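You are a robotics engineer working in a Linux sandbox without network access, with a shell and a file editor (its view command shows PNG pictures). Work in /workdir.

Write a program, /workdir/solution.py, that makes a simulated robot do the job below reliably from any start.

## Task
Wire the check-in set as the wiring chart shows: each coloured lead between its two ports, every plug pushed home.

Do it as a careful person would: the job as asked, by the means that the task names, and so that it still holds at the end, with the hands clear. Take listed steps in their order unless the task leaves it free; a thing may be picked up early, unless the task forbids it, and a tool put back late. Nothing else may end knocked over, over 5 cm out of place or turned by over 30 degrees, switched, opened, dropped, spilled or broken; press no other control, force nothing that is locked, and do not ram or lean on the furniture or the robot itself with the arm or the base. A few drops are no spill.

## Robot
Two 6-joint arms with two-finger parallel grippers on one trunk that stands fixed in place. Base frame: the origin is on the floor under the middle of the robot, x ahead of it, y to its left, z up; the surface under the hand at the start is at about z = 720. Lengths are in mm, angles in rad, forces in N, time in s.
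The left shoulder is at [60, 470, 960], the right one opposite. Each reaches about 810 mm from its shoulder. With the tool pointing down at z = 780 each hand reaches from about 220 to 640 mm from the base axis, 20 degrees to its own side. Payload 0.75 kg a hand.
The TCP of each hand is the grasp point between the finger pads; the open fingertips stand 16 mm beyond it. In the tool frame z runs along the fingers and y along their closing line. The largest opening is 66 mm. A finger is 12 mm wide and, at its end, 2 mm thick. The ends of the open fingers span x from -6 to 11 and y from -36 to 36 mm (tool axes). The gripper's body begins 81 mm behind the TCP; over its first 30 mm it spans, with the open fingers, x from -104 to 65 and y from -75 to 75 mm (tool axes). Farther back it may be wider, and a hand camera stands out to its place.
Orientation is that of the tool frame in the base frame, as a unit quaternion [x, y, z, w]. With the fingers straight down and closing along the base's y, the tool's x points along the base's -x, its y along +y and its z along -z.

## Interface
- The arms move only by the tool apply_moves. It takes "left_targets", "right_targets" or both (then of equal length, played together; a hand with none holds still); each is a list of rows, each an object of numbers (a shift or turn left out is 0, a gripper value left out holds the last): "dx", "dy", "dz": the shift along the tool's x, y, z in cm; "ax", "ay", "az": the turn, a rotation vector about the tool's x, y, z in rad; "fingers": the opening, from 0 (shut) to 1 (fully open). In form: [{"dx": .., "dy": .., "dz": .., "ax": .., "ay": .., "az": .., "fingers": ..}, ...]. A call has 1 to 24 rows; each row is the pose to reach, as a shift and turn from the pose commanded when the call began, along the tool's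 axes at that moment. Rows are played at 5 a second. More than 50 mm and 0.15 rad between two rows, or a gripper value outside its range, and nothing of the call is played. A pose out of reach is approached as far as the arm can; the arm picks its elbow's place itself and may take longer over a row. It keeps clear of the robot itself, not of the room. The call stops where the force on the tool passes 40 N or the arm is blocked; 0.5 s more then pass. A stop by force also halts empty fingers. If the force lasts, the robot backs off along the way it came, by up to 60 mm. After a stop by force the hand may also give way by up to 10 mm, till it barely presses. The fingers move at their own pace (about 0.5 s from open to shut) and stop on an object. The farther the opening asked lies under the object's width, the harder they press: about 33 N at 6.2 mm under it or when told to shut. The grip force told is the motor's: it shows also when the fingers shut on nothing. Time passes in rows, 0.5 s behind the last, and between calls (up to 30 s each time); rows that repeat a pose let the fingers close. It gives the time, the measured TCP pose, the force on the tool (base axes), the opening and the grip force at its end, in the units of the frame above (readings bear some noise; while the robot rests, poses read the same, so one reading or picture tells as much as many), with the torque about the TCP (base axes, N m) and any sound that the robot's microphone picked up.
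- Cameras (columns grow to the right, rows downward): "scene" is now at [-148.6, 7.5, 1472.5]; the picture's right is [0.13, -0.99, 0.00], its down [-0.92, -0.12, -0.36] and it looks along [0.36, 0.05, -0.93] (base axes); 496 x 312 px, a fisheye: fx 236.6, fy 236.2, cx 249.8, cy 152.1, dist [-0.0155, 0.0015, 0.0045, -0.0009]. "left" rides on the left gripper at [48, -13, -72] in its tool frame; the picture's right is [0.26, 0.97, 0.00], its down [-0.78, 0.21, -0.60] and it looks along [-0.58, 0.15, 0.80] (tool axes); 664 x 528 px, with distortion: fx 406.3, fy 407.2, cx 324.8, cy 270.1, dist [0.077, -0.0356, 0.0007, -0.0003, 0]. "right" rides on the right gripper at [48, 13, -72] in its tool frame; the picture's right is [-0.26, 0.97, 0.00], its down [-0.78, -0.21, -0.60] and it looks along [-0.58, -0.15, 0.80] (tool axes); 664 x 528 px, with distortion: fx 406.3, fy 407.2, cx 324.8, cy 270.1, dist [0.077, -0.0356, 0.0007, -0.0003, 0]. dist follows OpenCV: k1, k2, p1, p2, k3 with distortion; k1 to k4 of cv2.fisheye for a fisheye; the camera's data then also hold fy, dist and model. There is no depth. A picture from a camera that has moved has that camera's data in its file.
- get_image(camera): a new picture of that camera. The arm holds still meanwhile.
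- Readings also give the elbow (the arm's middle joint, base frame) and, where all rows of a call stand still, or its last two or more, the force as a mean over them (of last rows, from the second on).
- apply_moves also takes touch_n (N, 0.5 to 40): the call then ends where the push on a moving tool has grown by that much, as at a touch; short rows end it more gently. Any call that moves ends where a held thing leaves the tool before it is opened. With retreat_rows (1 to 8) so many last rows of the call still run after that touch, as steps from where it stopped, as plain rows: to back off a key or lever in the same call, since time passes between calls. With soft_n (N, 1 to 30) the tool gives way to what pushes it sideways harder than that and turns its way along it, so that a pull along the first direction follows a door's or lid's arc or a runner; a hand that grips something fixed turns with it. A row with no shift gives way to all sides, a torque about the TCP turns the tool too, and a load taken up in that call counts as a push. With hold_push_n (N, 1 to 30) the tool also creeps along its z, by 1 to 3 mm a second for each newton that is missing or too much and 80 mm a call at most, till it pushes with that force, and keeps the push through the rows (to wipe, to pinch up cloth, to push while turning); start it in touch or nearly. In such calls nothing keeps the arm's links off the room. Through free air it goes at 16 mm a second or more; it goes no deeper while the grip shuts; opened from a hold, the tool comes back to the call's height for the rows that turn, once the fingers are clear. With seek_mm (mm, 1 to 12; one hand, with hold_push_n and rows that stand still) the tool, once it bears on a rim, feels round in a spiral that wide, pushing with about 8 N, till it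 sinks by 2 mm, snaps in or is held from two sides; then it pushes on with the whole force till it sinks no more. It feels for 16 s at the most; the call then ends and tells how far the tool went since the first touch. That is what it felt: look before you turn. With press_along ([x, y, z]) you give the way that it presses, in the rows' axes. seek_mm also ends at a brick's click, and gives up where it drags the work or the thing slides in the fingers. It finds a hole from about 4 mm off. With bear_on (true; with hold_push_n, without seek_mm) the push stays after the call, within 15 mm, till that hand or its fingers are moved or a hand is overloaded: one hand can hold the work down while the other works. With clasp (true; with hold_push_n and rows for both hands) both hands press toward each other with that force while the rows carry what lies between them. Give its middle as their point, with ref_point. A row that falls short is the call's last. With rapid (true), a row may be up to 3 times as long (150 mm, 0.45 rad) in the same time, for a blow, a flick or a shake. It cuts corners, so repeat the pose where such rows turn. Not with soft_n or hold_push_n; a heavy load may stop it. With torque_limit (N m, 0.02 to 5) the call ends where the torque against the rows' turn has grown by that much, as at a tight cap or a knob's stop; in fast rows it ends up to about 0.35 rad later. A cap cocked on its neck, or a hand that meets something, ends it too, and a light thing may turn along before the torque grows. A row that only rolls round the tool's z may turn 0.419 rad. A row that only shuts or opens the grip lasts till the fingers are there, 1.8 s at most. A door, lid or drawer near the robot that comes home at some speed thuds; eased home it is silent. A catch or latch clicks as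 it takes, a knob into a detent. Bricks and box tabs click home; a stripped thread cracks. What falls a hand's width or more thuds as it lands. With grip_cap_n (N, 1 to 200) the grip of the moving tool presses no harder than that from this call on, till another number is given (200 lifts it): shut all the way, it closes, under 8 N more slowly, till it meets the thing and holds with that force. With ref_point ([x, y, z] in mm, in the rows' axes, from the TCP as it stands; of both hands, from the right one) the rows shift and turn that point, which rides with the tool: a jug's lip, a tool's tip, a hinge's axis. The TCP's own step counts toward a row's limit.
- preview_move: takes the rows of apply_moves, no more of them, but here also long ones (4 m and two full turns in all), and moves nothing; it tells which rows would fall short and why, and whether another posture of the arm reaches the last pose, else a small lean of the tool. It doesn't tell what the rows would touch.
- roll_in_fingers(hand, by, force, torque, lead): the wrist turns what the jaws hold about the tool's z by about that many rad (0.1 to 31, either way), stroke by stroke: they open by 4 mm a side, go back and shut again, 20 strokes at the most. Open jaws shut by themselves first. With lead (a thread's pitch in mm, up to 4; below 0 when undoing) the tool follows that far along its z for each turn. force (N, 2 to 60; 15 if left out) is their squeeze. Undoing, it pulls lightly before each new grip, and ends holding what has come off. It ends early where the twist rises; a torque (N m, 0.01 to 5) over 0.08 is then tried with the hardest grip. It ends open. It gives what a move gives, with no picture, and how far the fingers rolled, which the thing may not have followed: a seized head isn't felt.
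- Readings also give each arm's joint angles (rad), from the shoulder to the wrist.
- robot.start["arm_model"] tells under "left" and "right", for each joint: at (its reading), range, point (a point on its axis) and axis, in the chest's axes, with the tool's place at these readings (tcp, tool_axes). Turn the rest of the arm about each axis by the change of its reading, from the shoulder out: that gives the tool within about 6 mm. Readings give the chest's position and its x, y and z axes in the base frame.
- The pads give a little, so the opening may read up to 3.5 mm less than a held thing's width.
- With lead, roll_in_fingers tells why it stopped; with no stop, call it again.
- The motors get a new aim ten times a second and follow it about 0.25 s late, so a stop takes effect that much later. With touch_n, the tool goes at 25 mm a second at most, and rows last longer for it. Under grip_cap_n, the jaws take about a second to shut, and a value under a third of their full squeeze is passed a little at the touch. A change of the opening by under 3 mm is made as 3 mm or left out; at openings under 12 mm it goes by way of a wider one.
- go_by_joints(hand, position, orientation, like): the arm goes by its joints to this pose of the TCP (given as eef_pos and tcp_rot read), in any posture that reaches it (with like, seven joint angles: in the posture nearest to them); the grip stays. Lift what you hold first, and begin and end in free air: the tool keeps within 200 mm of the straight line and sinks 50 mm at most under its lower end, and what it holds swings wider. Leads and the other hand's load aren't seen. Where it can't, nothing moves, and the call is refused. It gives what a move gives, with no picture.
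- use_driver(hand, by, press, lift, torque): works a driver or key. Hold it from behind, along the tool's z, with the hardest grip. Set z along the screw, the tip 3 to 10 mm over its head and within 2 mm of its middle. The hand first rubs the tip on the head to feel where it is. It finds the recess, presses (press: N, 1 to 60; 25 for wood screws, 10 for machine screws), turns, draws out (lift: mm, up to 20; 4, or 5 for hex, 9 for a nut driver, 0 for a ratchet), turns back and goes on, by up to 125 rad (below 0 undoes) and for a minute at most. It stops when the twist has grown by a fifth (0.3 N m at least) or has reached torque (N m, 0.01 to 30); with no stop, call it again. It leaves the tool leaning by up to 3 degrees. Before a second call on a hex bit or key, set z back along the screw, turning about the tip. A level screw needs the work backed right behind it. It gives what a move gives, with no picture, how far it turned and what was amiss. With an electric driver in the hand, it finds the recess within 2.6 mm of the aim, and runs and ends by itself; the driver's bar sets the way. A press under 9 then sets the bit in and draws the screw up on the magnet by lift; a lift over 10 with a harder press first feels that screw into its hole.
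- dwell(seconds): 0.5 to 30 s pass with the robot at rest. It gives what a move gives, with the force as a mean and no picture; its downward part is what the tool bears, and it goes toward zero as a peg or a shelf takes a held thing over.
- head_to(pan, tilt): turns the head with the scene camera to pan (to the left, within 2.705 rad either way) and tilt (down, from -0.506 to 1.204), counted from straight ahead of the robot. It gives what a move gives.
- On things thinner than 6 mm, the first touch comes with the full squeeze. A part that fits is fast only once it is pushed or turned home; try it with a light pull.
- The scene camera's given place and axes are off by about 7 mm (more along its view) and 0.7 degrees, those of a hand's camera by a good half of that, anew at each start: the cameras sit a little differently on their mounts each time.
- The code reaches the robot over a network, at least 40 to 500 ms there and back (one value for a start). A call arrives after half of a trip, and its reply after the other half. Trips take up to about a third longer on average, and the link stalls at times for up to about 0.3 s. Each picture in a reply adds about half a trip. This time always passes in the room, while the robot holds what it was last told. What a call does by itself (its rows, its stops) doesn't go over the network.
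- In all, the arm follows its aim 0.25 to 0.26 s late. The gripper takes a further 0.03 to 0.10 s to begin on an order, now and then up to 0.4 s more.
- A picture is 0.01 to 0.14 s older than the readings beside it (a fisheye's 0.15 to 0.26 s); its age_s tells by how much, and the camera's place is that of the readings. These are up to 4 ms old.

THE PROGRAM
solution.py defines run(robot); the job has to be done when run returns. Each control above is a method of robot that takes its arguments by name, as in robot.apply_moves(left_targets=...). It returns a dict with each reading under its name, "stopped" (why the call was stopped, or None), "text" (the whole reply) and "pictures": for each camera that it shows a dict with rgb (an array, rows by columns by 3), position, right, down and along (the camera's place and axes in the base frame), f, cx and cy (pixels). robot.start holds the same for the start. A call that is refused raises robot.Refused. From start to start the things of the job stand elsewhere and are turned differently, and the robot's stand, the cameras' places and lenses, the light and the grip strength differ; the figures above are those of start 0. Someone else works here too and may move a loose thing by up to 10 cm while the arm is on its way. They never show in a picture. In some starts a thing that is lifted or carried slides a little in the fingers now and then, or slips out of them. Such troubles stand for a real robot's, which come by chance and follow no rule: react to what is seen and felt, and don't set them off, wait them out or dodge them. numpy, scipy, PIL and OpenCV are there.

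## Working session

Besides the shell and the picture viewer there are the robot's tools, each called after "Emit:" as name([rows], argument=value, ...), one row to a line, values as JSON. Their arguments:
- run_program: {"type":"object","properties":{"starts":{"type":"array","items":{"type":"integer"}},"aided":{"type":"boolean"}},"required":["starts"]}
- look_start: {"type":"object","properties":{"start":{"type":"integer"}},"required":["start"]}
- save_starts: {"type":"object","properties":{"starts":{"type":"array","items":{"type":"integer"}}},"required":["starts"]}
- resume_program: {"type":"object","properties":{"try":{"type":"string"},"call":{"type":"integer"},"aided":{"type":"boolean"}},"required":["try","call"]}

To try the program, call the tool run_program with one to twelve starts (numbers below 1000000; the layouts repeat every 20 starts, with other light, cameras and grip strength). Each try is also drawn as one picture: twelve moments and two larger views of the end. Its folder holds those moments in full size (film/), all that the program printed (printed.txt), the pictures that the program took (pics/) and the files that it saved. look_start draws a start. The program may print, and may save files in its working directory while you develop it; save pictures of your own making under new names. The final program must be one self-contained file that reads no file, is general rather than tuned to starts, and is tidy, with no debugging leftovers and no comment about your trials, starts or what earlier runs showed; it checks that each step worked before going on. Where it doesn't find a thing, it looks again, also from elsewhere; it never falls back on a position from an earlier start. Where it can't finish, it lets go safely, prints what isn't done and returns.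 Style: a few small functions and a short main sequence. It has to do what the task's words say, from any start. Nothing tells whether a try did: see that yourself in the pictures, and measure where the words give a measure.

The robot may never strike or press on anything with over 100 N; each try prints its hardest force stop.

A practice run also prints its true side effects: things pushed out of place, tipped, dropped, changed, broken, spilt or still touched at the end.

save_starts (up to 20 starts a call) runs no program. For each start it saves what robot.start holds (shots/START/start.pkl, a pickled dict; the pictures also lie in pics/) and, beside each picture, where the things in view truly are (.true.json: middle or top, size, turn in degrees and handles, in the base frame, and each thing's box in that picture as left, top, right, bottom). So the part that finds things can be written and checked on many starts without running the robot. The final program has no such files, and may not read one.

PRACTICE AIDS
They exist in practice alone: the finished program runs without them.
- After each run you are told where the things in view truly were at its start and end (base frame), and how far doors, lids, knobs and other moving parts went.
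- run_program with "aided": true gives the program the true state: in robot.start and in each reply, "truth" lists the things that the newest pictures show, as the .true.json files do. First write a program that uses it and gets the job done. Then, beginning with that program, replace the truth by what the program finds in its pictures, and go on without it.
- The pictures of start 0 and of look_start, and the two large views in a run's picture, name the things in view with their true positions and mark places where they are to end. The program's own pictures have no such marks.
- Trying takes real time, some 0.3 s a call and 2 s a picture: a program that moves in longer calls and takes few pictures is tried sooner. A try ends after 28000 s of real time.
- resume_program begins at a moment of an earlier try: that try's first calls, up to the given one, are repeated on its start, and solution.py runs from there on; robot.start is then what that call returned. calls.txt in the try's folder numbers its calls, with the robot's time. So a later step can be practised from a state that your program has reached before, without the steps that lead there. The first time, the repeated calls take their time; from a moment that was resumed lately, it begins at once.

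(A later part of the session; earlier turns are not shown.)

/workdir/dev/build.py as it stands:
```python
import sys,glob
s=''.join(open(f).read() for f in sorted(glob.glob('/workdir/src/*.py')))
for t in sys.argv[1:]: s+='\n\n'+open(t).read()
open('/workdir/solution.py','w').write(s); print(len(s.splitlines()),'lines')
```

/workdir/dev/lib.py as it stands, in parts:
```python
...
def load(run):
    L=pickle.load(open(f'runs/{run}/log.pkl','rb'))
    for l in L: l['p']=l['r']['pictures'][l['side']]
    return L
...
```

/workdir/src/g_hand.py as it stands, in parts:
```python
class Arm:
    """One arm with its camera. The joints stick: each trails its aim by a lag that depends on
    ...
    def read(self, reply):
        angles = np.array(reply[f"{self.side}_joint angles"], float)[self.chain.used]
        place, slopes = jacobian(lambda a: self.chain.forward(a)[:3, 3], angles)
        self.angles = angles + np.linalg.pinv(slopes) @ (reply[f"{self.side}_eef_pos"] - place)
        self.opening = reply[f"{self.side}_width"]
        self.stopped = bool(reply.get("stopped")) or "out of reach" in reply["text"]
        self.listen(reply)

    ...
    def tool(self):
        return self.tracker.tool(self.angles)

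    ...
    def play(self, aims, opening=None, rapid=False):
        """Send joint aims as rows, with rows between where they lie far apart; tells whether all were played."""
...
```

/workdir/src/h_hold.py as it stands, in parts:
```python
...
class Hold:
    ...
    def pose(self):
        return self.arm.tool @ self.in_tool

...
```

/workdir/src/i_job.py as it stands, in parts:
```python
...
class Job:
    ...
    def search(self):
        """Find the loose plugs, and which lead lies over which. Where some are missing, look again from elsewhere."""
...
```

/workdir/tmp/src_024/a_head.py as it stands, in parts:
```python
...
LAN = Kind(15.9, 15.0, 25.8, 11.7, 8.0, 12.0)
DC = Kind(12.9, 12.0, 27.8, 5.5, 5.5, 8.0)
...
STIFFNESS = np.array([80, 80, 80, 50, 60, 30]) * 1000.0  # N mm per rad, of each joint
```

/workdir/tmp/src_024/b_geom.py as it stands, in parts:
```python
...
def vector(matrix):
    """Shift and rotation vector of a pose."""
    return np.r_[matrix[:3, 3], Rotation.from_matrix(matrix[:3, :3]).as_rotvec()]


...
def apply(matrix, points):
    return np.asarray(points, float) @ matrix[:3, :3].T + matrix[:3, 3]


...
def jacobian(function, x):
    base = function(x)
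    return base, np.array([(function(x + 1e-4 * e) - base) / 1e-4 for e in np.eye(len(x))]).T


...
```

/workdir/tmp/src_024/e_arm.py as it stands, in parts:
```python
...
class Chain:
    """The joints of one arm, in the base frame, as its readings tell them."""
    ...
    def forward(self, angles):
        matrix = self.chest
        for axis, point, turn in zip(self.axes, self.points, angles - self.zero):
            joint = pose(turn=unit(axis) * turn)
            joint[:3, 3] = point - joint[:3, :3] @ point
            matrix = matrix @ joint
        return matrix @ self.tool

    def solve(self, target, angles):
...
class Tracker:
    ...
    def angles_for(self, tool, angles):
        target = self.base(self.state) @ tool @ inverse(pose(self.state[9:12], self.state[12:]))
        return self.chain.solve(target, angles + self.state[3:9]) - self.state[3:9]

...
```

```bash
cd /workdir; python3 - <<'E'
import glob,re
rows=[]
for d in sorted(glob.glob('runs/02[3-9]_start*')):
    try: t=open(d+'/printed.txt').read()
    except: continue
    for l in t.splitlines():
        if re.search(r'(POWER|DOOR LOCKS|DC IN|LAN 2)$',l) or 'NO@' in l: rows.append((l.split()[-1] if l.split()[-1] in('POWER',) else ' '.join(l.split()[-2:]),d[5:],l))
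for r in sorted(rows):
    if r[0]=='POWER' or 'NO@' in r[2] or 'sss' in r[2]: print(r[1],r[2])
E
```

```text
024_start41 [43] r25 bLAN [-61, -56, -1] f0.6 in@3 NO@40ssssssss/-1.7,-1.0 x-2.5++ retake ok@12/1.2,-0.6 x-0.4 DOOR LOCKS
024_start40 [43] r20 rDC [-119, -218, -22] f0.2 NOIN@5 f0.1 NOIN@5 f0.4 NOIN@5 f-1.2 in@6 ok@12s/0.5,1.0 x-0.0 POWER
024_start41 [637] r20 rDC [-136, -271, -34] f-0.8 in@6 ok@12s/-0.4,0.5 x-0.5 POWER
024_start42 [606] r16 rDC [-61, -374, -46] f0.7 in@3 ok@13s/1.4,-0.6 x0.5 POWER
024_start44 [121] r20 rDC [-33, -330, -29] f0.9 in@3 ok@12s/1.6,-0.5 x-0.1 POWER
024_start45 [308] r20 rDC [-86, -338, -42] f0.9 in@3 ok@12s/1.5,-0.8 x0.2 POWER
024_start46 [391] r16 rDC [-13, -339, 2] f0.3 in@3 ok@12s/1.3,0.5 x-0.2 POWER
024_start47 [352] r16 rDC [-8, -243, 6] f0.6 in@3 ok@12s/1.0,-0.1 x-0.1 POWER
024_start48 [162] r16 rDC [-43, -304, 4] f1.1 in@6 ok@12s/1.2,-0.6 x0.1 POWER
024_start49 Not plugged in: LAN 2, DOOR LOCKS, DC IN, POWER
024_start50 [614] r20 rDC [-106, -338, -51] f0.7 in@6 ok@13s/1.5,-0.1 x0.2 POWER
024_start51 [499] r16 rDC [-60, -241, -5] f-0.1 in@6 ok@12s/0.9,-0.5 x-0.7 POWER
026_start43 [391] r20 rDC [-75, -338, -38] f1.5 in@6 ok@13s/1.9,-1.2 x-0.2 POWER
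026_start44 [148] r16 rDC [-33, -331, -30] f1.5 in@3 ok@12s/1.1,-0.9 x0.3 POWER
026_start49 [383] r16 rDC [-49, -218, -8] f0.4 in@6 ok@13s/1.8,-1.0 x-0.3 POWER
026_start51 [618] r16 rDC [-60, -242, -5] f0.3 in@6 ok@13s/1.3,-1.1 x-0.1 POWER
029_start52 [165] r25 rDC [-28, -348, -36] f1.4 in@6 ok@14-16s/2.2,-0.8 x-0.5 POWER
029_start53 [212] r16 rDC [-31, -338, 32] f1.2 in@6 NO@-40sssssss/-0.1,-0.9 x-1.4 POWER
029_start54 [284] r16 rDC [-102, -361, -49] f1.4 in@3 ok@14-16ss/1.2,-0.7 x-0.3 POWER
029_start55 [206] r20 rDC [-82, -345, -21] f1.0 in@6 ok@12-16ss/1.5,-0.4 x0.4 POWER
029_start57 [124] r16 rDC [-82, -322, -35] f1.6 in@3 ok@12-16ss/2.0,-1.7 x-0.2 POWER
029_start58 [43] r16 rDC [-41, -342, -12] f1.5 in@3 ok@12-16ss/1.9,-1.3 x-0.2 POWER
029_start60 [43] r20 rDC [-118, -218, -22] f0.4 in@3 ok@12-16ss/1.9,-1.1 x0.1 POWER
029_start61 [621] r20 rDC [-136, -272, -35] f0.8 in@6 ok@14-16ss/2.0,-0.9 x0.0 POWER
029_start62 [587] r20 rDC [-61, -374, -46] f0.6 in@3 ok@12-16ss/1.7,-0.7 x-0.1 POWER
029_start63 [272] r16 rDC [-75, -335, -13] f1.2 in@3 ok@14-16ss/2.0,-1.2 x0.1 POWER
```

```bash
cd /workdir; cat > dev/t32.py <<'E'
import pickle,sys,numpy as np
np.set_printoptions(suppress=True,precision=1,linewidth=200)
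run,a,b=sys.argv[1],int(sys.argv[2]),int(sys.argv[3])
for c in pickle.load(open(f'runs/{run}/calls.pkl','rb')):
    if a<=c['n']<=b:
        f=np.array(c['force'][c['side']=='right'])
        print(c['n'],c.get('F',''),'f',f,round(np.linalg.norm(f)),'e',c.get('e'),'q',np.round(c['q'],2).tolist(),'aim-q mrad',1000*(c['aims'][-1]-c['q']),'peak',1000*(c['aims'][max(0,len(c['aims'])-2)]-c['q']),c['stopped'])
E
python3 dev/t32.py 029_start53 257 283; echo; python3 dev/t32.py 029_start53 350 364
```

```text
258  f [-6.5 -1.8  2.5] 7 e [-10.6  -0.1   0.3] q [0.36, 0.41, 2.11, -0.35, 0.31, 0.56] aim-q mrad [  0.2   7.4 -12.1 -44.5  16.9  43.8] peak [  0.2   7.4 -12.1 -44.5  16.9  43.8] False
259  f [-7.7 -1.4  3. ] 8 e [-9.3 -0.1  0.5] q [0.36, 0.41, 2.11, -0.35, 0.31, 0.56] aim-q mrad [  0.4   8.6 -12.9 -46.4  17.8  45.6] peak [  0.4   8.6 -12.9 -46.4  17.8  45.6] False
260  f [-6.9 -1.4  2.4] 7 e [-7.6  0.1 -0.2] q [0.36, 0.42, 2.1, -0.35, 0.31, 0.55] aim-q mrad [  0.4   6.5 -12.4 -45.7  20.   45.4] peak [  0.4   6.5 -12.4 -45.7  20.   45.4] False
261  f [-6.6 -1.7  2. ] 7 e [-6.5  0.  -0.1] q [0.36, 0.42, 2.1, -0.34, 0.31, 0.55] aim-q mrad [  0.2   7.2 -13.3 -45.5  20.2  45.5] peak [  0.2   7.2 -13.3 -45.5  20.2  45.5] False
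262  f [-7.4 -0.6  2.2] 8 e [-4.5 -0.4 -0.1] q [0.35, 0.42, 2.09, -0.34, 0.32, 0.54] aim-q mrad [  1.9   6.2 -11.  -49.4  18.8  49.8] peak [  1.9   6.2 -11.  -49.4  18.8  49.8] False
263  f [-7.2 -1.2  2.5] 8 e [-4.2 -0.4  0. ] q [0.35, 0.42, 2.09, -0.34, 0.32, 0.54] aim-q mrad [  0.9   8.6 -15.5 -46.4  20.8  45.7] peak [  0.9   8.6 -15.5 -46.4  20.8  45.7] False
265  f [-7.8 -1.3  2.8] 8 e [-2.5 -0.3 -0.5] q [0.35, 0.43, 2.08, -0.33, 0.32, 0.54] aim-q mrad [  1.6   6.2 -12.8 -48.9  18.9  48.6] peak [  1.6   6.2 -12.8 -48.9  18.9  48.6] False
266  f [-8.  -1.5  1.9] 8 e [-1.4 -0.2  0.5] q [0.35, 0.43, 2.08, -0.33, 0.33, 0.53] aim-q mrad [  2.    9.4 -14.7 -51.8  18.9  53.1] peak [  2.    9.4 -14.7 -51.8  18.9  53.1] False
267  f [-7.9 -1.   2.7] 8 e [ 0.2 -0.4 -0.1] q [0.35, 0.43, 2.07, -0.32, 0.33, 0.52] aim-q mrad [  2.6   7.8 -13.7 -52.3  18.7  54.3] peak [  2.6   7.8 -13.7 -52.3  18.7  54.3] False
268  f [-7.9 -2.3  4.5] 9 e [ 0.6 -0.3 -1. ] q [0.35, 0.44, 2.07, -0.33, 0.33, 0.53] aim-q mrad [ -0.6   5.6 -13.2 -42.6  14.2  40.4] peak [ -0.6   5.6 -13.2 -42.6  14.2  40.4] False
269  f [-10.   -2.2   2.7] 11 e [ 0.6 -0.3 -1. ] q [0.35, 0.44, 2.06, -0.33, 0.34, 0.54] aim-q mrad [ -2.9   6.8 -17.  -37.1  13.9  29.8] peak [ -2.9   6.8 -17.  -37.1  13.9  29.8] False
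270 3 f [-8.6 -0.9 -3. ] 9 e [ 1.1  1.8 -0.6] q [0.36, 0.44, 2.06, -0.33, 0.34, 0.53] aim-q mrad [ -8.   -5.2 -26.2 -48.5   3.6  41.1] peak [ -8.   -5.2 -26.2 -48.5   3.6  41.1] False
271 6 f [-4.7 -0.3  0.4] 5 e [ 2.7  2.  -1.1] q [0.36, 0.44, 2.06, -0.33, 0.34, 0.54] aim-q mrad [-15.5  -5.3 -20.1 -41.4   8.1  29.9] peak [-25.7 -11.1 -33.7 -45.1   1.8  30.5] False
272 12 f [-4.6  2.5 -1.1] 5 e [ 5.7  1.8 -1.1] q [0.35, 0.45, 2.04, -0.32, 0.34, 0.52] aim-q mrad [-12.6  -5.9 -13.  -53.4   6.4  42.4] peak [-44.5 -17.4 -49.9 -64.3 -10.9  44.4] False
273 14 f [-2.7  3.   3.8] 6 e [ 7.9  1.8 -1.1] q [0.35, 0.45, 2.04, -0.32, 0.35, 0.52] aim-q mrad [-14.6  -3.7 -15.1 -42.5   5.5  39.8] peak [-51.7 -13.9 -58.5 -55.3 -16.3  42.1] False
274 16 f [-0.3 -0.4  1.2] 1 e [ 7.7  2.5 -1.2] q [0.35, 0.45, 2.03, -0.3, 0.35, 0.49] aim-q mrad [-14.1  -1.6 -19.8 -63.8   2.8  64.9] peak [-58.3 -18.7 -73.8 -79.5 -23.7  67.6] True
275 19 f [2.1 0.9 0.6] 2 e [ 7.8  2.1 -1.1] q [0.36, 0.46, 2.03, -0.36, 0.36, 0.55] aim-q mrad [-27.1  -2.  -17.3  -6.4  -2.8   0.6] peak [-92.7 -16.3 -77.2 -28.  -31.7   4.7] True
276 22 f [ 2.   1.1 -1.3] 3 e [ 7.8  2.2 -1.1] q [0.36, 0.46, 2.03, -0.36, 0.36, 0.55] aim-q mrad [-27.5  -3.9 -17.8  -1.3  -6.   -2.8] peak [-98.3 -32.6 -96.7 -27.1 -41.2   1.7] True
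277 25 f [ 2.7  2.2 -0.7] 4 e [ 7.8  2.1 -1.1] q [0.36, 0.46, 2.03, -0.37, 0.36, 0.56] aim-q mrad [-28.8  -2.9 -16.3   4.5  -7.4  -6.7] peak [-111.8  -25.7 -101.4  -25.3  -45.6   -1.6] True
278 29 f [ 3.2  2.1 -0.4] 4 e [ 7.9  2.  -1. ] q [0.36, 0.46, 2.03, -0.37, 0.37, 0.56] aim-q mrad [-28.9  -3.5 -14.5   5.8 -10.7  -2.7] peak [-125.1  -31.3 -116.   -29.3  -56.2    3.2] True
279 34 f [ 3.3  1.8 -2.4] 4 e [ 7.9  2.  -0.9] q [0.37, 0.46, 2.03, -0.39, 0.37, 0.57] aim-q mrad [-32.1  -3.7 -16.8  23.9 -10.1 -19.1] peak [-144.5  -42.7 -141.7  -18.1  -66.2  -12.1] True
280 40 f [ 2.4  3.1 -0.6] 4 e [ 7.9  2.2 -0.9] q [0.37, 0.46, 2.02, -0.38, 0.37, 0.57] aim-q mrad [-33.   -4.  -13.   22.1 -16.1 -17.2] peak [-165.1  -42.  -157.3  -27.4  -80.2   -9. ] True
281  f [-0.7  0.7 -4.6] 5 e None q [0.37, 0.46, 2.03, -0.42, 0.38, 0.6] aim-q mrad [ -1.9   1.2 -11.   -7.5  14.    8.8] peak [ -1.9   1.2 -11.   -7.5  14.    8.8] False
282  f [-0.9  0.3  0.6] 1 e None q [0.38, 0.46, 2.03, -0.45, 0.38, 0.63] aim-q mrad [ -3.2   0.8 -10.8  24.5   9.2 -18.2] peak [ -3.2   0.8 -10.8  24.5   9.2 -18.2] False
283  f [ 8.9  2.5 -5. ] 11 e None q [0.4, 0.23, 2.11, -0.41, 0.54, 0.6] aim-q mrad [12.5 -6.5 -3.8  6.2 11.8  0.2] peak [12.5 -6.5 -3.8  6.2 11.8  0.2] False

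350  f [-5.4 -4.6  4.1] 8 e [ 1.1 -0.6  0. ] q [0.83, 0.67, 1.62, -0.55, 0.59, 1.13] aim-q mrad [ -2.1   9.6 -19.   25.7   1.8 -19.8] peak [ -2.1   9.6 -19.   25.7   1.8 -19.8] False
351  f [-9.2 -7.6  3.7] 12 e [ 1.2 -0.5  0. ] q [0.83, 0.67, 1.62, -0.55, 0.59, 1.13] aim-q mrad [ -4.9  11.4 -22.9  29.9   1.5 -26.2] peak [ -4.9  11.4 -22.9  29.9   1.5 -26.2] False
352 3 f [-12.2  -7.4   1. ] 14 e [ 1.7 -0.9 -0. ] q [0.83, 0.68, 1.61, -0.55, 0.6, 1.13] aim-q mrad [-13.3   2.6 -26.8  18.3  -9.9 -21.9] peak [-13.3   2.6 -26.8  18.3  -9.9 -21.9] False
353 6 f [-11.6  -8.3   2.3] 14 e [ 3.4 -0.7 -0. ] q [0.83, 0.68, 1.61, -0.55, 0.59, 1.13] aim-q mrad [ -9.6   3.  -25.9  17.5  -5.3 -19.5] peak [-19.3  -1.4 -37.1  11.5 -10.7 -19.8] False
354 12 f [-4.5 -0.4  2.8] 5 e [ 6.5 -0.8 -0.3] q [0.83, 0.68, 1.6, -0.55, 0.6, 1.12] aim-q mrad [ -9.2   2.4 -17.1  19.7  -9.2 -20. ] peak [-40.1  -0.5 -44.2   3.3 -23.6 -20.9] False
355 14 f [-4.5  1.8  6.7] 8 e [ 9.2 -1.  -0.4] q [0.82, 0.69, 1.59, -0.55, 0.6, 1.12] aim-q mrad [-10.5   3.1 -17.9  24.6 -11.1 -27. ] peak [-46.6   1.9 -50.3   5.2 -29.6 -28.2] False
356 16 f [3.1 4.3 0.3] 5 e [ 8.9 -0.7 -0.4] q [0.82, 0.69, 1.58, -0.54, 0.61, 1.11] aim-q mrad [-15.6   4.2 -24.   26.5 -16.2 -28.5] peak [-56.3  -4.8 -67.3   2.7 -40.1 -30.1] True
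357  f [ 0.  -1.8 -2.6] 3 e None q [0.82, 0.69, 1.58, -0.52, 0.61, 1.09] aim-q mrad [  8.6  -3.7 -10.9   8.4   4.6   3.7] peak [  8.6  -3.7 -10.9   8.4   4.6   3.7] False
358  f [-2.4 -3.1 -2.3] 5 e None q [0.82, 0.69, 1.58, -0.51, 0.61, 1.09] aim-q mrad [  7.9  -3.1 -10.7  -0.5   1.5   3.7] peak [  7.9  -3.1 -10.7  -0.5   1.5   3.7] False
359  f [ 7.6  8.  -3.9] 12 e None q [0.87, 0.5, 1.66, -0.45, 0.72, 1.05] aim-q mrad [  8.4 -11.8  -1.5   3.7  10.8  -6. ] peak [  8.4 -11.8  -1.5   3.7  10.8  -6. ] False
360  f [1.8 0.5 3.2] 4 e None q [0.93, 0.51, 1.79, -0.51, 0.63, 1.2] aim-q mrad [ 4.8 16.7 -3.8  7.3  3.7 -2.5] peak [ 4.8 16.7 -3.8  7.3  3.7 -2.5] False
362  f [ 4.4  5.5 -4.2] 8 e None q [0.65, -0.01, 2.41, -0.23, 0.55, 0.72] aim-q mrad [-0.9 -8.9  7.7 -8.  12.3  1.6] peak [-0.9 -8.9  7.7 -8.  12.3  1.6] False
364  f [-3.7 -6.6  0.9] 8 e None q [0.92, 0.2, 2.13, -0.27, 0.67, 1.0] aim-q mrad [ 10.7  12.3 -11.4   1.7   7.4   7.7] peak [ 10.7  12.3 -11.4   1.7   7.4   7.7] False
```

```bash
cd /workdir; cat dev/resume.py; ls dev tmp | head -120; sed -n 268,285p runs/029_start53/calls.txt | cut -c1-250
```

```text
_run2=run
def run(robot):
    import glob
    class R:
        def __getattr__(s,k): return getattr(robot,k)
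    r=R(); r.start=pickle.load(open('/workdir/shots/%d/start.pkl'%RESUME_START,'rb')); r.start.setdefault('text','')
    now=robot.dwell(seconds=0.5)
    _init=Arm.__init__
    def init(a,rob,side): _init(a,rob,side); a.read(now); a.aim=a.angles.copy()
    Arm.__init__=init
    _a=Job.advance; first=[1]
    def adv(job):
        if first: first.pop(); ST['pushes']=[]; job.review_all(job.open_ports(),UNSURE); print('seated',len(job.seated)); job.tries[None]+=1
        _a(job)
    Job.advance=adv
    _run2(r)
def find_set(arm):
    l=[l for l in pickle.load(open('/workdir/runs/%s_start%d/log.pkl'%(RESUME_RUN,RESUME_START),'rb')) if l['side']==arm.side and l['n']<=RESUME_CALL][-1]
    t=arm.tracker; t.mount=l['mount']; t.state=np.r_[l['state'][:9],np.zeros(6)]; t.spread=np.diag(np.r_[1,1,.002,[.002]*6,t.LOCAL]**2); return True
dev:
ba0.py
ba1.py
ba2.py
ba3.py
ba4.py
base0.py
build.py
col.py
col2.py
common.py
crop.py
det0.py
e1.py
e2.py
e3.py
e4.py
ed.py
err.py
fing.py
fing2.py
fing3.py
fk.py
geo.py
hys.py
ins.py
kin0.py
kp.py
kp2.py
lib.py
log.py
mont.py
mont2.py
mont3.py
mosaic.py
plan.py
push.py
rect.py
replay.py
res.sh
resume.py
rig.py
show.py
t1.py
t10.py
t11.py
t12.py
t13.py
t14.py
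t15.py
t16.py
t17.py
t18.py
t19.py
t2.py
t20.py
t21.py
t22.py
t23.py
t24.py
t25.py
t26.py
t27.py
t28.py
t29.py
t3.py
t30.py
t31.py
t32.py
t4.py
t5.py
t6.py
t7.py
t8.py
t9.py
top.py
top0.py
tr.py
tru.py
v.py
vcalls.py
vlog.py
vm.py
vv.py
x1.py

tmp:
a.png
b.png
b1.png
ba0.pkl
e.py
e1.py
e2.py
e3.py
e4.py
e5.py
m0.png
m1.png
m2.png
m3.png
m4.png
o1.txt
o2.txt
plugs.pkl
rs.py
sc.png
src_011
src_014
src_016
src_017
src_024
t.py
x.py
268 518.3 s apply_moves
269 519.8 s apply_moves
270 522.2 s apply_moves
271 524.6 s apply_moves
272 527.0 s apply_moves
273 529.3 s apply_moves
274 531.1 s apply_moves
275 533.0 s apply_moves
276 535.2 s apply_moves
277 536.8 s apply_moves
278 538.4 s apply_moves
279 540.0 s apply_moves
280 541.7 s apply_moves
281 543.2 s apply_moves
282 545.3 s apply_moves
283 548.2 s apply_moves
284 550.0 s apply_moves
285 550.6 s get_image
```

```bash
cd /workdir; cat > dev/e5.py <<'E'
import pickle
np.set_printoptions(suppress=True,precision=1,linewidth=200)
def run(robot):
    RUN,S,N='029',53,273
    class R:
        last=None
        def __getattr__(s,k):
            f=getattr(robot,k)
            def g(**kw):
                R.last=f(**kw); return R.last
            return g
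    r=R(); r.start=pickle.load(open('/workdir/shots/%d/start.pkl'%S,'rb')); r.start.setdefault('text','')
    arm=Arm(r,'right'); arm.read(r.dwell(seconds=0.5))
    l=[l for l in pickle.load(open(f'/workdir/runs/{RUN}_start{S}/log.pkl','rb')) if l['side']=='right' and l['n']<=N][-1]
    C=[c for c in pickle.load(open(f'/workdir/runs/{RUN}_start{S}/calls.pkl','rb')) if c['n']<=N]
    t=arm.tracker; t.mount=l['mount']; t.state=l['state']
    arm.aim=arm.chain.solve(arm.chain.forward(C[-1]['aims'][-1]),arm.angles)
    tip=apply(l['held'],(8,0,0))
    def show(tag):
        L=R.last; f=np.array(L['right_contact_force'])
        print(tag,'f',f,round(np.linalg.norm(f)),'tq',np.round(L['right_torque'],2).tolist(),'tip',apply(arm.tool,tip)-(0,-304,41),'a-q',1000*(arm.aim-arm.angles),L['stopped'],[x for x in L['text'].splitlines() if x.startswith('heard')])
    def truth():
        T=r.get_image(camera='right').get('truth') or []
        print('   truth',[(t['centre'],t['tilt']) for t in T if t['name']=='red plug' and t['centre'][2]>745])
    show('start'); truth()
    slopes = jacobian(lambda angles: apply(arm.tracker.tool(angles), tip), arm.angles)[1]
    print(slopes)
    rest=arm.aim-slopes.T@np.array([3,0,-1.0])/STIFFNESS
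    for F in (4,6,8,10,12,13,14,15,16,18,20):
        ok=arm.play([rest+slopes.T@np.array([F,0,-0.3*F])/STIFFNESS]*3); show(f'F{F}')
        if not ok: break
        arm.read(r.dwell(seconds=1.5)); show('   dwell')
        if F in (10,14): truth()
    truth()
E
python3 dev/build.py dev/e5.py
```

```text
1481 lines
```

Emit:
resume_program(try="029_start53", call=273, aided=true)

```text
start 53: the program ran to its end; ended at 567 s after 22 calls; force stops 3, the hardest at 40 N; side effects: checkin red lead b is still touched; picture: runs/030_start53/film.png
truly, at the start (base frame, mm): green lead middle [286.0, 141.0, 723.0]; green plug middle [400.0, 200.0, 725.0], turned -93.0 degrees; green plug middle [392.0, 68.0, 725.0], turned -93.0 degrees; orange lead middle [324.0, -12.0, 724.0]; orange plug middle [460.0, -11.0, 725.0], turned -119.0 degrees; orange plug middle [373.0, -133.0, 726.0], turned -126.0 degrees; blue lead middle [335.0, -156.0, 723.0]; blue plug middle [438.0, -76.0, 727.0], turned -88.0 degrees; blue plug middle [455.0, -209.0, 727.0], turned -83.0 degrees; red lead middle [307.0, -396.0, 723.0]; red plug middle [367.0, -282.0, 726.0], turned -59.0 degrees; red plug middle [436.0, -395.0, 726.0], turned -59.0 degrees; short rail middle [325.0, 397.0, 728.0], turned 0.0 degrees
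truly, at the end (base frame, mm): green lead middle [286.0, 141.0, 723.0]; green plug middle [400.0, 200.0, 725.0], turned -93.0 degrees; green plug middle [392.0, 68.0, 725.0], turned -93.0 degrees; orange lead middle [357.0, 64.0, 742.0]; orange plug middle [466.0, 128.0, 761.0], turned -90.0 degrees; orange plug middle [466.0, -4.0, 761.0], turned -90.0 degrees; blue lead middle [335.0, -156.0, 723.0]; blue plug middle [438.0, -76.0, 727.0], turned -88.0 degrees; red lead middle [314.0, -348.0, 734.0]; red plug middle [464.0, -354.0, 762.0], turned -90.0 degrees; short rail middle [325.0, 397.0, 728.0], turned 0.0 degrees; short rail middle [325.0, 443.0, 728.0], turned 0.0 degrees; long rail middle [380.0, 489.0, 728.0], turned 0.0 degrees; long rail middle [380.0, 535.0, 728.0], turned 0.0 degrees; side wall middle [425.0, 588.0, 754.0], turned 0.0 degrees; side wall middle [425.0, 632.0, 754.0], turned 0.0 degrees
ruth [([464.0, -354.0, 762.0], 87)]
[[-121.6 -187.5 -418.6  -39.3 -171.5    3.1]
 [ 415.3  -65.3 -145.9   60.1 -117.2   -9.6]
 [   0.  -432.2 -248.9  -13.2  -60.5    1. ]]
F4 f [-12.    0.3   0.1] 12 tq [0.08, -0.27, 0.17] tip [6.9 2.3 0.5] a-q [-15.7  -4.3 -21.4 -43.1   6.8  37.9] None []
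   dwell f [-10.8  -0.5   0.7] 11 tq [0.17, -0.32, 0.21] tip [6.8 2.2 0.5] a-q [-15.8  -4.6 -20.3 -43.2   4.4  39.9] None []
F6 f [-15.3  -0.9  -0.5] 15 tq [0.16, -0.34, 0.22] tip [6.9 2.2 0.6] a-q [-18.2  -5.8 -28.8 -46.8  -0.5  43.1] None []
   dwell f [-15.2  -0.6  -0.3] 15 tq [0.28, -0.4, 0.26] tip [6.9 2.1 0.6] a-q [-17.8  -5.8 -28.4 -48.7  -1.4  45.1] None []
F8 f [-17.6  -0.4   1.6] 18 tq [-0.15, 0.07, 0.13] tip [7.1 1.8 0.6] a-q [-19.9  -7.5 -36.7 -51.   -6.4  48.3] None []
   dwell f [-18.8  -1.7   2.7] 19 tq [0.06, -0.11, 0.21] tip [7.1 1.8 0.6] a-q [-19.9  -7.5 -36.7 -51.   -6.4  48.3] None []
F10 f [-22.2  -4.7   1.1] 23 tq [0.54, -0.57, 0.52] tip [7.1 1.8 0.7] a-q [-24.3  -8.7 -45.7 -44.6 -11.6  40.5] None []
   dwell f [-22.7  -3.8   1. ] 23 tq [0.6, -0.63, 0.58] tip [7.1 1.8 0.7] a-q [-24.7  -9.1 -44.5 -44.4 -14.1  40.5] None []
   truth [([464.0, -354.0, 762.0], 87)]
F12 f [-25.6  -3.9   2.6] 26 tq [0.36, -0.25, 0.48] tip [7.1 1.5 0.7] a-q [-27.4 -10.4 -53.4 -44.1 -19.2  38.7] None []
   dwell f [-26.2  -4.    2. ] 27 tq [0.4, -0.33, 0.49] tip [7.2 1.5 0.7] a-q [-27.6 -10.5 -53.3 -42.1 -19.1  36.7] None []
F13 f [-30.7  -4.5   3.5] 31 tq [-0.03, -0.39, 0.41] tip [7.2 1.4 0.7] a-q [-28.3 -11.2 -57.5 -46.7 -21.7  41.8] None []
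   dwell f [-30.7  -4.5   4.5] 31 tq [0.19, -0.56, 0.55] tip [7.3 1.4 0.7] a-q [-28.3 -11.6 -56.4 -47.6 -23.1  43.8] None []
F14 f [-29.8  -3.6   2.9] 30 tq [-0.21, -0.04, 0.3] tip [7.2 1.3 0.7] a-q [-28.6 -12.3 -59.3 -54.5 -28.9  54.9] None []
   dwell f [-31.4  -3.8   4.3] 32 tq [-0.02, -0.17, 0.42] tip [7.3 1.3 0.6] a-q [-28.5 -12.7 -59.  -54.5 -28.7  54.9] None []
   truth [([464.0, -354.0, 762.0], 86)]
F15 f [-34.4  -3.    3.8] 35 tq [-0.89, -0.77, 0.0] tip [7.1 1.3 0.4] a-q [-28.4 -13.8 -62.8 -65.1 -31.5  65. ] None []
   dwell f [-34.4  -2.9   5. ] 35 tq [-0.73, -0.77, 0.05] tip [7.2 1.4 0.4] a-q [-28.  -14.  -62.5 -67.  -31.3  67. ] None []
F16 f [0.1 0.2 1.8] 2 tq [0.1, -0.24, -0.01] tip [6.3 2.9 0. ] a-q [0. 0. 0. 0. 0. 0.] stopped in row 3 (right hand): the force on the tool passed its limit at 40 N (the readings are from after the stop); the commanded pose is now the measured one []
   truth [([464.0, -354.0, 762.0], 86)]
```

```bash
cd /workdir; python3 - <<'E'
s=open('dev/e5.py').read()
i=s.index("    for F in (4,6")
s=s[:i]+'''    D=[]
    def rec():
        L=R.last; J=jacobian(lambda a:vector(pose(-arm.chain.forward(arm.angles)[:3,3])@arm.chain.forward(a)@pose(turn=-vector(arm.chain.forward(arm.angles))[3:])),arm.angles)[1]
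        W=-np.r_[L['right_contact_force'],1000*np.array(L['right_torque'])]
        D.append(np.r_[arm.aim-arm.angles,J.T@W/1000])
    for F in ((4,0,0),(8,0,-2),(8,4,-2),(8,-4,-2),(8,0,-8),(8,0,3),(12,0,-4),(12,4,-4),(12,4,-8),(12,0,-8),(12,-3,-8),(12,0,-12),(12,3,0),(14,2,-7),(14,4,-10),(4,0,0)):
        ok=arm.play([rest+slopes.T@np.array(F)/STIFFNESS]*4); show(f'F{F}')
        if not ok: break
        rec(); truth()
    D=np.array(D); print('K',[np.polyfit(D[:,i],D[:,6+i],1).round(2).tolist() for i in range(6)],[np.corrcoef(D[:,i],D[:,6+i])[0,1].round(2) for i in range(6)])
'''
open('dev/e6.py','w').write(s)
E
python3 dev/build.py dev/e6.py
```

```text
1485 lines
```

Emit:
resume_program(try="029_start53", call=273, aided=true)

```text
start 53: the program ran to its end; ended at 567 s after 31 calls; force stops 1, the hardest at 40 N; side effects: checkin red lead b is still touched; picture: runs/031_start53/film.png
truly, at the start (base frame, mm): green lead middle [286.0, 141.0, 723.0]; green plug middle [400.0, 200.0, 725.0], turned -93.0 degrees; green plug middle [392.0, 68.0, 725.0], turned -93.0 degrees; orange lead middle [324.0, -12.0, 724.0]; orange plug middle [460.0, -11.0, 725.0], turned -119.0 degrees; orange plug middle [373.0, -133.0, 726.0], turned -126.0 degrees; blue lead middle [335.0, -156.0, 723.0]; blue plug middle [438.0, -76.0, 727.0], turned -88.0 degrees; blue plug middle [455.0, -209.0, 727.0], turned -83.0 degrees; red lead middle [307.0, -396.0, 723.0]; red plug middle [367.0, -282.0, 726.0], turned -59.0 degrees; red plug middle [436.0, -395.0, 726.0], turned -59.0 degrees; short rail middle [325.0, 397.0, 728.0], turned 0.0 degrees
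truly, at the end (base frame, mm): green lead middle [286.0, 141.0, 723.0]; green plug middle [400.0, 200.0, 725.0], turned -93.0 degrees; orange lead middle [357.0, 64.0, 742.0]; blue lead middle [335.0, -156.0, 723.0]; red lead middle [314.0, -348.0, 734.0]; red plug middle [464.0, -354.0, 762.0], turned -90.0 degrees; short rail middle [325.0, 397.0, 728.0], turned 0.0 degrees; short rail middle [325.0, 443.0, 728.0], turned 0.0 degrees; long rail middle [380.0, 489.0, 728.0], turned 0.0 degrees; long rail middle [380.0, 535.0, 728.0], turned 0.0 degrees; side wall middle [425.0, 588.0, 754.0], turned 0.0 degrees; side wall middle [425.0, 632.0, 754.0], turned 0.0 degrees; wall stand middle [425.0, 610.0, 728.0], turned -90.0 degrees; wiring chart middle [709.0, -42.0, 853.0], turned -88.0 degrees
F(8, 4, -2) f [-18.6  -6.6  -1.7] 20 tq [0.15, -0.27, 0.3] tip [7.1 2.1 0.8] a-q [ -1.  -12.4 -45.8 -39.3 -14.   39. ] None []
   truth [([464.0, -354.0, 762.0], 87)]
F(8, -4, -2) f [-12.3   3.4  -2. ] 13 tq [-0.08, -0.22, 0.2] tip [6.9 1.9 0.6] a-q [-40.3  -5.9 -31.6 -58.2   2.   51.6] None []
   truth [([464.0, -354.0, 762.0], 87)]
F(8, 0, -8) f [-11.    0.6  13.7] 18 tq [-0.02, 0.16, 0.18] tip [7.2 2.1 0.1] a-q [-22.3  21.1 -19.2 -39.5   0.3  34.1] None []
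   truth [([464.0, -354.0, 762.0], 87)]
F(8, 0, 3) f [-16.6  -2.2 -12.9] 21 tq [0.32, -0.48, 0.66] tip [6.9 1.8 1.1] a-q [-20.5 -34.8 -54.6 -49.6 -12.3  50.5] None []
   truth [([464.0, -354.0, 762.0], 87)]
F(12, 0, -4) f [-24.5  -1.8   0.5] 25 tq [-0.72, -0.62, 0.05] tip [7.  1.8 0.7] a-q [-24.2  -7.2 -54.2 -60.9 -13.7  61.7] None []
   truth [([464.0, -354.0, 762.0], 87)]
F(12, 4, -4) f [-32.1  -8.9   0.9] 33 tq [0.35, -1.16, 0.57] tip [7.1 2.  0.8] a-q [ -4.  -10.7 -60.3 -56.  -23.2  60.4] None []
   truth [([464.0, -354.0, 762.0], 87)]
F(12, 4, -8) f [-28.3  -8.7  13.8] 33 tq [0.1, -0.15, 0.34] tip [7.4 1.9 0.2] a-q [ -3.5   8.5 -46.  -54.9 -19.2  60.3] None []
   truth [([464.0, -354.0, 762.0], 87)]
F(12, 0, -8) f [-30.4  -4.5  13.5] 34 tq [-0.52, -1.12, -0.04] tip [7.3 1.8 0.1] a-q [-23.5  11.6 -38.7 -63.7 -11.4  64.5] None []
   truth [([464.0, -354.0, 762.0], 87)]
F(12, -3, -8) f [-24.    0.2  18.3] 30 tq [0.14, -0.07, 0.36] tip [ 7.3  1.6 -0. ] a-q [-39.5  13.8 -33.1 -62.4  -6.4  62.5] None []
   truth [([464.0, -354.0, 762.0], 87)]
F(12, 0, -12) f [-21.6  -0.2  26.6] 34 tq [0.1, -0.02, 0.38] tip [ 7.5  1.8 -0.5] a-q [-26.3  31.1 -25.9 -46.6  -7.1  47.4] None []
   truth [([464.0, -354.0, 762.0], 87)]
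F(12, 3, 0) f [-35.5  -7.1  -4.3] 36 tq [-0.46, -1.35, 0.2] tip [7.5 1.5 0.8] a-q [ -8.5 -32.5 -67.5 -58.2 -30.5  60.8] None []
   truth [([464.0, -354.0, 762.0], 87)]
F(14, 2, -7) f [-33.   -7.7  13.2] 36 tq [0.33, -0.21, 0.52] tip [7.5 1.4 0.4] a-q [-19.6  -0.5 -53.5 -44.2 -28.7  43.1] None []
   truth [([464.0, -354.0, 762.0], 87)]
F(14, 4, -10) f [-0.5 -0.2  2.6] 3 tq [0.23, -0.37, 0.11] tip [6.6 2.7 0.1] a-q [0. 0. 0. 0. 0. 0.] stopped in row 4 (right hand): the force on the tool passed its limit at 40 N (the readings are from after the stop); the commanded pose is now the measured one []
K [[76.65, -0.36], [232.3, -0.69], [271.41, 3.78], [3.37, -0.1], [127.88, -1.61], [3.61, 0.09]] [np.float64(0.93), np.float64(0.97), np.float64(0.97), np.float64(0.26), np.float64(0.95), np.float64(0.32)]
```

```bash
cd /workdir; cat > dev/t33.py <<'E'
import pickle,sys,glob,numpy as np
exec(''.join(open(f).read() for f in sorted(glob.glob('/workdir/src/*.py'))))
np.set_printoptions(suppress=True,precision=0,linewidth=200)
for d in sys.argv[1:]:
    S=int(d.split('start')[1])
    try: st=pickle.load(open(f'shots/{S}/start.pkl','rb')); C=pickle.load(open(d+'/calls.pkl','rb'))
    except Exception as e: continue
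    for side in ('left','right'):
        ch=Chain(st,side); A=[];B=[]
        cs=[c for c in C if c['side']==side]
        for a,b in zip(cs,cs[1:]):
            if b['n']!=a['n']+1 or a['stopped'] or b['stopped'] or abs(a['q']-b['q']).max()>0.05: continue
            T=ch.forward(b['q'])
            J=jacobian(lambda q:np.r_[ch.forward(q)[:3,3],Rotation.from_matrix(ch.forward(q)[:3,:3]@T[:3,:3].T).as_rotvec()],b['q'])[1]
            M=-np.linalg.inv(J.T)[:3]*1000
            A.append(M*((b['aims'][-1]-b['q'])-(a['aims'][-1]-a['q']))); B.append(np.subtract(b['force'][side=='right'],a['force'][side=='right']))
        A=np.concatenate(A);B=np.concatenate(B); w=np.ones(len(B))
        for _ in range(5):
            k=np.linalg.lstsq(A*w[:,None],B*w,rcond=None)[0]; r=B-A@k; w=1/np.sqrt(1+(r/2)**2)
        print(d,side,len(B)//3,k,'res %.1f of %.1f'%(np.median(abs(r)),np.median(abs(B))))
E
python3 dev/t33.py runs/029_start5[2-8] runs/024_start4[0-3]
python3 - <<'E'
s=open('/workdir/dev/e5.py').read()
i=s.index("    for F in (4,6")
s=s[:i]+'''    base=arm.tool; q0=arm.angles.copy(); P=apply(base,tip)
    for turn in ((0,0,0),(0,-2,0),(0,-4,0),(0,-6,0),(0,0,0),(0,3,0),(0,6,0),(0,0,0),(0,0,-3),(0,0,3),(0,0,0)):
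        goal=pose(P)@pose(turn=np.radians(turn))@pose(-P)@base
        dq=t.angles_for(goal,q0)-q0
        ok=arm.play([rest+dq+slopes.T@np.array((5,0,-1.5))/STIFFNESS]*2+[rest+dq+slopes.T@np.array((12,0,-4))/STIFFNESS]*4); show(f'T{turn}')
        truth()
        if not ok or arm.snapped: break
'''
open('/workdir/dev/e6.py','w').write(s)
E
python3 dev/build.py dev/e6.py
```

```text
runs/029_start52 left 88 [ 83. 144.  -1. -42.   5.  14.] res 1.0 of 1.0
runs/029_start52 right 156 [ 64. 136.  34.  17. -55. -14.] res 1.1 of 1.0
runs/029_start53 left 92 [108.  87.  18.  12. -19. -15.] res 0.8 of 0.8
runs/029_start53 right 143 [ 46. 120.  62. -16.   8.   1.] res 0.8 of 0.8
runs/029_start54 left 88 [  92.  141.  106.  -18. -109.    5.] res 1.3 of 1.0
runs/029_start54 right 145 [ 73. 130.  39. -30.  -7.  14.] res 0.9 of 0.9
runs/029_start55 left 96 [ 91. 185.  11.  25.  16. -16.] res 0.9 of 1.0
runs/029_start55 right 147 [ 70. 139. 112.  -7. -13.   1.] res 0.9 of 0.9
runs/029_start57 left 91 [ 68.  76.  29.   7. -40. -13.] res 0.8 of 0.8
runs/029_start57 right 144 [ 82.  91.  84.  12. -18. -20.] res 1.0 of 1.1
runs/029_start58 left 86 [ 110.  190.   13.  -13. -103.   19.] res 0.9 of 0.7
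runs/029_start58 right 146 [ 60. 171.  90. -14.  25.  -0.] res 1.0 of 0.9
runs/024_start40 left 85 [ 60. 160.  57.   7.  -2. -16.] res 0.9 of 0.8
runs/024_start40 right 165 [ 44. 125.  47.  -1. -25.  -3.] res 0.9 of 0.8
runs/024_start41 left 63 [128. 184.  31.  72. -21. -23.] res 1.0 of 0.9
runs/024_start41 right 187 [ 38. 135.  24. -26. -41.  14.] res 0.9 of 0.8
runs/024_start42 left 116 [ 86. 152. -17. -47.  68.  20.] res 0.9 of 0.9
runs/024_start42 right 110 [ 71. 120.  45. -13.  10.  -6.] res 1.0 of 0.9
1482 lines
```

Emit:
resume_program(try="029_start53", call=273, aided=true)

```text
start 53: the program ran to its end; ended at 537 s after 6 calls; force stops 0; side effects: checkin red lead b is still touched; picture: runs/032_start53/film.png
truly, at the start (base frame, mm): green lead middle [286.0, 141.0, 723.0]; green plug middle [400.0, 200.0, 725.0], turned -93.0 degrees; green plug middle [392.0, 68.0, 725.0], turned -93.0 degrees; orange lead middle [324.0, -12.0, 724.0]; orange plug middle [460.0, -11.0, 725.0], turned -119.0 degrees; orange plug middle [373.0, -133.0, 726.0], turned -126.0 degrees; blue lead middle [335.0, -156.0, 723.0]; blue plug middle [438.0, -76.0, 727.0], turned -88.0 degrees; blue plug middle [455.0, -209.0, 727.0], turned -83.0 degrees; red lead middle [307.0, -396.0, 723.0]; red plug middle [367.0, -282.0, 726.0], turned -59.0 degrees; red plug middle [436.0, -395.0, 726.0], turned -59.0 degrees; short rail middle [325.0, 397.0, 728.0], turned 0.0 degrees
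truly, at the end (base frame, mm): green lead middle [286.0, 141.0, 723.0]; green plug middle [400.0, 200.0, 725.0], turned -93.0 degrees; green plug middle [392.0, 68.0, 725.0], turned -93.0 degrees; orange lead middle [357.0, 64.0, 742.0]; blue lead middle [335.0, -156.0, 723.0]; red lead middle [314.0, -348.0, 733.0]; red plug middle [465.0, -354.0, 762.0], turned -90.0 degrees; short rail middle [325.0, 397.0, 728.0], turned 0.0 degrees; short rail middle [325.0, 443.0, 728.0], turned 0.0 degrees; long rail middle [380.0, 489.0, 728.0], turned 0.0 degrees; long rail middle [380.0, 535.0, 728.0], turned 0.0 degrees; side wall middle [425.0, 588.0, 754.0], turned 0.0 degrees; side wall middle [425.0, 632.0, 754.0], turned 0.0 degrees; wall stand middle [425.0, 610.0, 728.0], turned -90.0 degrees; wiring chart middle [709.0, -42.0, 853.0], turned -88.0 degrees
start f [-3.1  3.5  3.4] 6 tq [-0.18, 0.34, 0.01] tip [6.9 2.2 0.4] a-q [-14.5  -3.8 -15.5 -40.5   7.3  35.8] None []
   truth [([464.0, -354.0, 762.0], 87)]
[[-121.6 -187.5 -418.6  -39.3 -171.5    3.1]
 [ 415.3  -65.3 -145.9   60.1 -117.2   -9.6]
 [   0.  -432.2 -248.9  -13.2  -60.5    1. ]]
T(0, 0, 0) f [-27.8  -3.8   6.6] 29 tq [-0.01, 0.04, 0.32] tip [7.  1.5 0.4] a-q [-24.1  -8.9 -50.3 -62.9 -20.8  62.7] None []
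   truth [([464.0, -354.0, 762.0], 86)]
T(0, -2, 0) f [-27.   -3.9   3.3] 27 tq [-0.27, -0.22, 0.35] tip [8.2 1.3 0.7] a-q [-24.2 -10.4 -45.6 -60.3 -24.5  61.7] None ['heard: snap']
   truth [([465.0, -354.0, 762.0], 88)]
```

```bash
cd /workdir; for r in 029_start53 029_start52 029_start54; do echo $r; head -2 runs/$r/printed.txt; grep -n "snap" runs/$r/log.txt | head -2 | cut -c1-80; done
cat > dev/e7.py <<'E'
import pickle
np.set_printoptions(suppress=True,precision=1,linewidth=200)
def run(robot):
    class R:
        last=None
        def __getattr__(s,k):
            f=getattr(robot,k)
            def g(**kw):
                R.last=f(**kw); return R.last
            return g
    now=robot.dwell(seconds=0.5)
    best=None
    for RUN,S,N in CASES:
        C=[c for c in pickle.load(open(f'/workdir/runs/{RUN}_start{S}/calls.pkl','rb')) if c['n']<=N]
        side=C[-1]['side']; q=np.array(now[side+'_joint angles'])[[0,1,3,4,5,6]] if len(now[side+'_joint angles'])==7 else 0
        d=abs(q-C[-1]['q']).max()
        if best is None or d<best[0]: best=(d,RUN,S,N,C,side)
    d,RUN,S,N,C,side=best; print(RUN,S,N,side,d)
    r=R(); r.start=pickle.load(open('/workdir/shots/%d/start.pkl'%S,'rb')); r.start.setdefault('text','')
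    arm=Arm(r,side); arm.read(now)
    l=[l for l in pickle.load(open(f'/workdir/runs/{RUN}_start{S}/log.pkl','rb')) if l['side']==side and l['n']<=N][-1]
    t=arm.tracker; t.mount=l['mount']; t.state=l['state']
    arm.aim=arm.chain.solve(arm.chain.forward(C[-1]['aims'][-1]),arm.angles)
    tip=apply(l['held'],(8,0,0))
    slopes = jacobian(lambda angles: apply(arm.tracker.tool(angles), tip), arm.angles)[1]
    rest=arm.aim-slopes.T@np.array([3,0,-1.0])/STIFFNESS
    D=[]; FF=[]
    for F in ((4,0,0),(8,0,-2),(8,4,-2),(8,-4,-2),(8,0,-6),(8,0,2),(11,0,-3),(10,3,-5),(10,-3,-5),(10,-3,0),(10,3,0),(3,3,-3),(3,-3,3),(2,0,0)):
        if not arm.play([rest+slopes.T@np.array(F)/STIFFNESS]*5): print('stop',F); break
        L=R.last; T=arm.chain.forward(arm.angles)
        J=jacobian(lambda q:np.r_[arm.chain.forward(q)[:3,3],Rotation.from_matrix(arm.chain.forward(q)[:3,:3]@T[:3,:3].T).as_rotvec()],arm.angles)[1]
        W=-np.r_[L[side+'_contact_force'],1000*np.array(L[side+'_torque'])]
        D.append(np.r_[arm.aim-arm.angles,J.T@W/1000]); FF.append(np.r_[F,1,W[:3]])
    D=np.array(D); FF=np.array(FF); print('q',arm.angles.round(2).tolist())
    print('K',[round(np.polyfit(D[:,i],D[:,6+i],1)[0]) for i in range(6)],[float(np.corrcoef(D[:,i],D[:,6+i])[0,1].round(2)) for i in range(6)])
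    print('real per nominal\n',np.linalg.lstsq(FF[:,:4],FF[:,4:],rcond=None)[0].T.round(2).tolist())
E
```

```text
029_start53
[50] l30 oC [-8, 32, -29] f0.0 in@9 ok@14-16/1.0,-0.3 x0.7 KEY WRITER
[129] r30 oA [-97, -89, -45] f0.9 in@6 ok@19-25ss/1.7,-1.1 x0.1 USB 2
149:[108]    REPLY heard: snap
188:[187]    REPLY heard: snap
029_start52
[43] r30 bLAN [-52, -41, -16] put
[81] r16 rDC [-71, -222, 20] f1.5 in@12 ok@19-22ss/1.5,-0.7 x-0.0 DC IN
174:[141]    REPLY heard: snap
212:[221]    REPLY heard: snap
029_start54
[44] l30 oC [-75, 46, 8] f-0.3 in@9 ok@12-16s/0.8,-0.6 x-0.2 KEY WRITER
[122] r30 oA [-53, -78, -36] f1.0 in@6 ok@16-19s/1.7,-1.2 x-0.8 USB 2
131:[100]    REPLY heard: snap
171:[180]    REPLY heard: snap
```

```bash
cd /workdir; echo "CASES=[('029',53,108),('029',54,100),('029',54,180),('029',52,141)]" > tmp/cs.py; python3 dev/build.py tmp/cs.py dev/e7.py; grep -n "^\[\(108\|109\)\]" runs/029_start53/log.txt | cut -c1-120;  grep -n "^\[\(180\|181\)\]" runs/029_start54/log.txt | cut -c1-120; grep -n "^\[\(141\|142\)\]" runs/029_start52/log.txt | cut -c1-120
```

```text
1486 lines
149:[108]    REPLY heard: snap
150:[108]    press 14 4.5 [ 6.9  0.  -0.1] [ 0.1 -0.  -0.1] 12.9
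151:[109]    press 16 4 [ 7.  -0.1 -0.3] [0.  0.1 0.2] 12.9
171:[180]    REPLY heard: snap
172:[180]    press 16 4 [ 9.3  0.2 -0.9] [-0.1 -0.1  0.3] 15.9
173:[181]    REPLY stopped in row 4 (right hand): the force on the tool passed its limit at 40 N (the readings are from 
174:[181]    press 19 6 [ 9.7  0.2 -1.2] [-0.7 -0.  -0.1] 15.9
174:[141]    REPLY heard: snap
175:[141]    press 19 6 [ 9.7 -0.2 -1. ] [ 0.5 -0.4 -0. ] 11.8
176:[142]    REPLY stopped in row 3 (right hand): the force on the tool passed its limit at 40 N (the readings are from 
177:[142]    press 22 4.5 [ 9.5 -0.4 -0.7] [ 0.4 -0.1 -0. ] 11.8
```

Emit:
resume_program(try="029_start53", call=108)

```text
start 53: the program ran to its end; ended at 257 s after 15 calls; force stops 0; side effects: checkin orange lead a is still touched; picture: runs/033_start53/film.png
truly, at the start (base frame, mm): green lead middle [286.0, 141.0, 723.0]; green plug middle [400.0, 200.0, 725.0], turned -93.0 degrees; green plug middle [392.0, 68.0, 725.0], turned -93.0 degrees; orange lead middle [324.0, -12.0, 724.0]; orange plug middle [460.0, -11.0, 725.0], turned -119.0 degrees; orange plug middle [373.0, -133.0, 726.0], turned -126.0 degrees; blue lead middle [335.0, -156.0, 723.0]; blue plug middle [438.0, -76.0, 727.0], turned -88.0 degrees; blue plug middle [455.0, -209.0, 727.0], turned -83.0 degrees; red lead middle [307.0, -396.0, 723.0]; red plug middle [367.0, -282.0, 726.0], turned -59.0 degrees; red plug middle [436.0, -395.0, 726.0], turned -59.0 degrees; short rail middle [325.0, 397.0, 728.0], turned 0.0 degrees
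truly, at the end (base frame, mm): green lead middle [286.0, 141.0, 723.0]; green plug middle [400.0, 200.0, 725.0], turned -93.0 degrees; green plug middle [392.0, 68.0, 725.0], turned -93.0 degrees; orange lead middle [332.0, 34.0, 733.0]; orange plug middle [466.0, 128.0, 761.0], turned -90.0 degrees; orange plug middle [373.0, -129.0, 726.0], turned -135.0 degrees; blue lead middle [335.0, -156.0, 723.0]; blue plug middle [438.0, -76.0, 727.0], turned -88.0 degrees; blue plug middle [455.0, -209.0, 727.0], turned -83.0 degrees; red lead middle [307.0, -396.0, 723.0]; red plug middle [367.0, -282.0, 726.0], turned -59.0 degrees; red plug middle [436.0, -395.0, 726.0], turned -59.0 degrees; wiring chart middle [709.0, -42.0, 853.0], turned -88.0 degrees; short rail middle [325.0, 397.0, 728.0], turned 0.0 degrees; short rail middle [325.0, 443.0, 728.0], turned 0.0 degrees; long rail middle [380.0, 489.0, 728.0], turned 0.0 degrees
029 53 108 left 0.00208381288200965
q [0.82, 0.7, 1.62, -0.74, 0.6, 1.48]
K [82, 234, 239, 49, 123, -2] [0.97, 0.98, 0.95, 0.89, 0.94, -0.17]
real per nominal
 [[1.22, -0.96, 0.2, 2.48], [-0.23, 2.0, -0.18, -1.25], [0.53, -0.26, 2.88, -2.69]]
```

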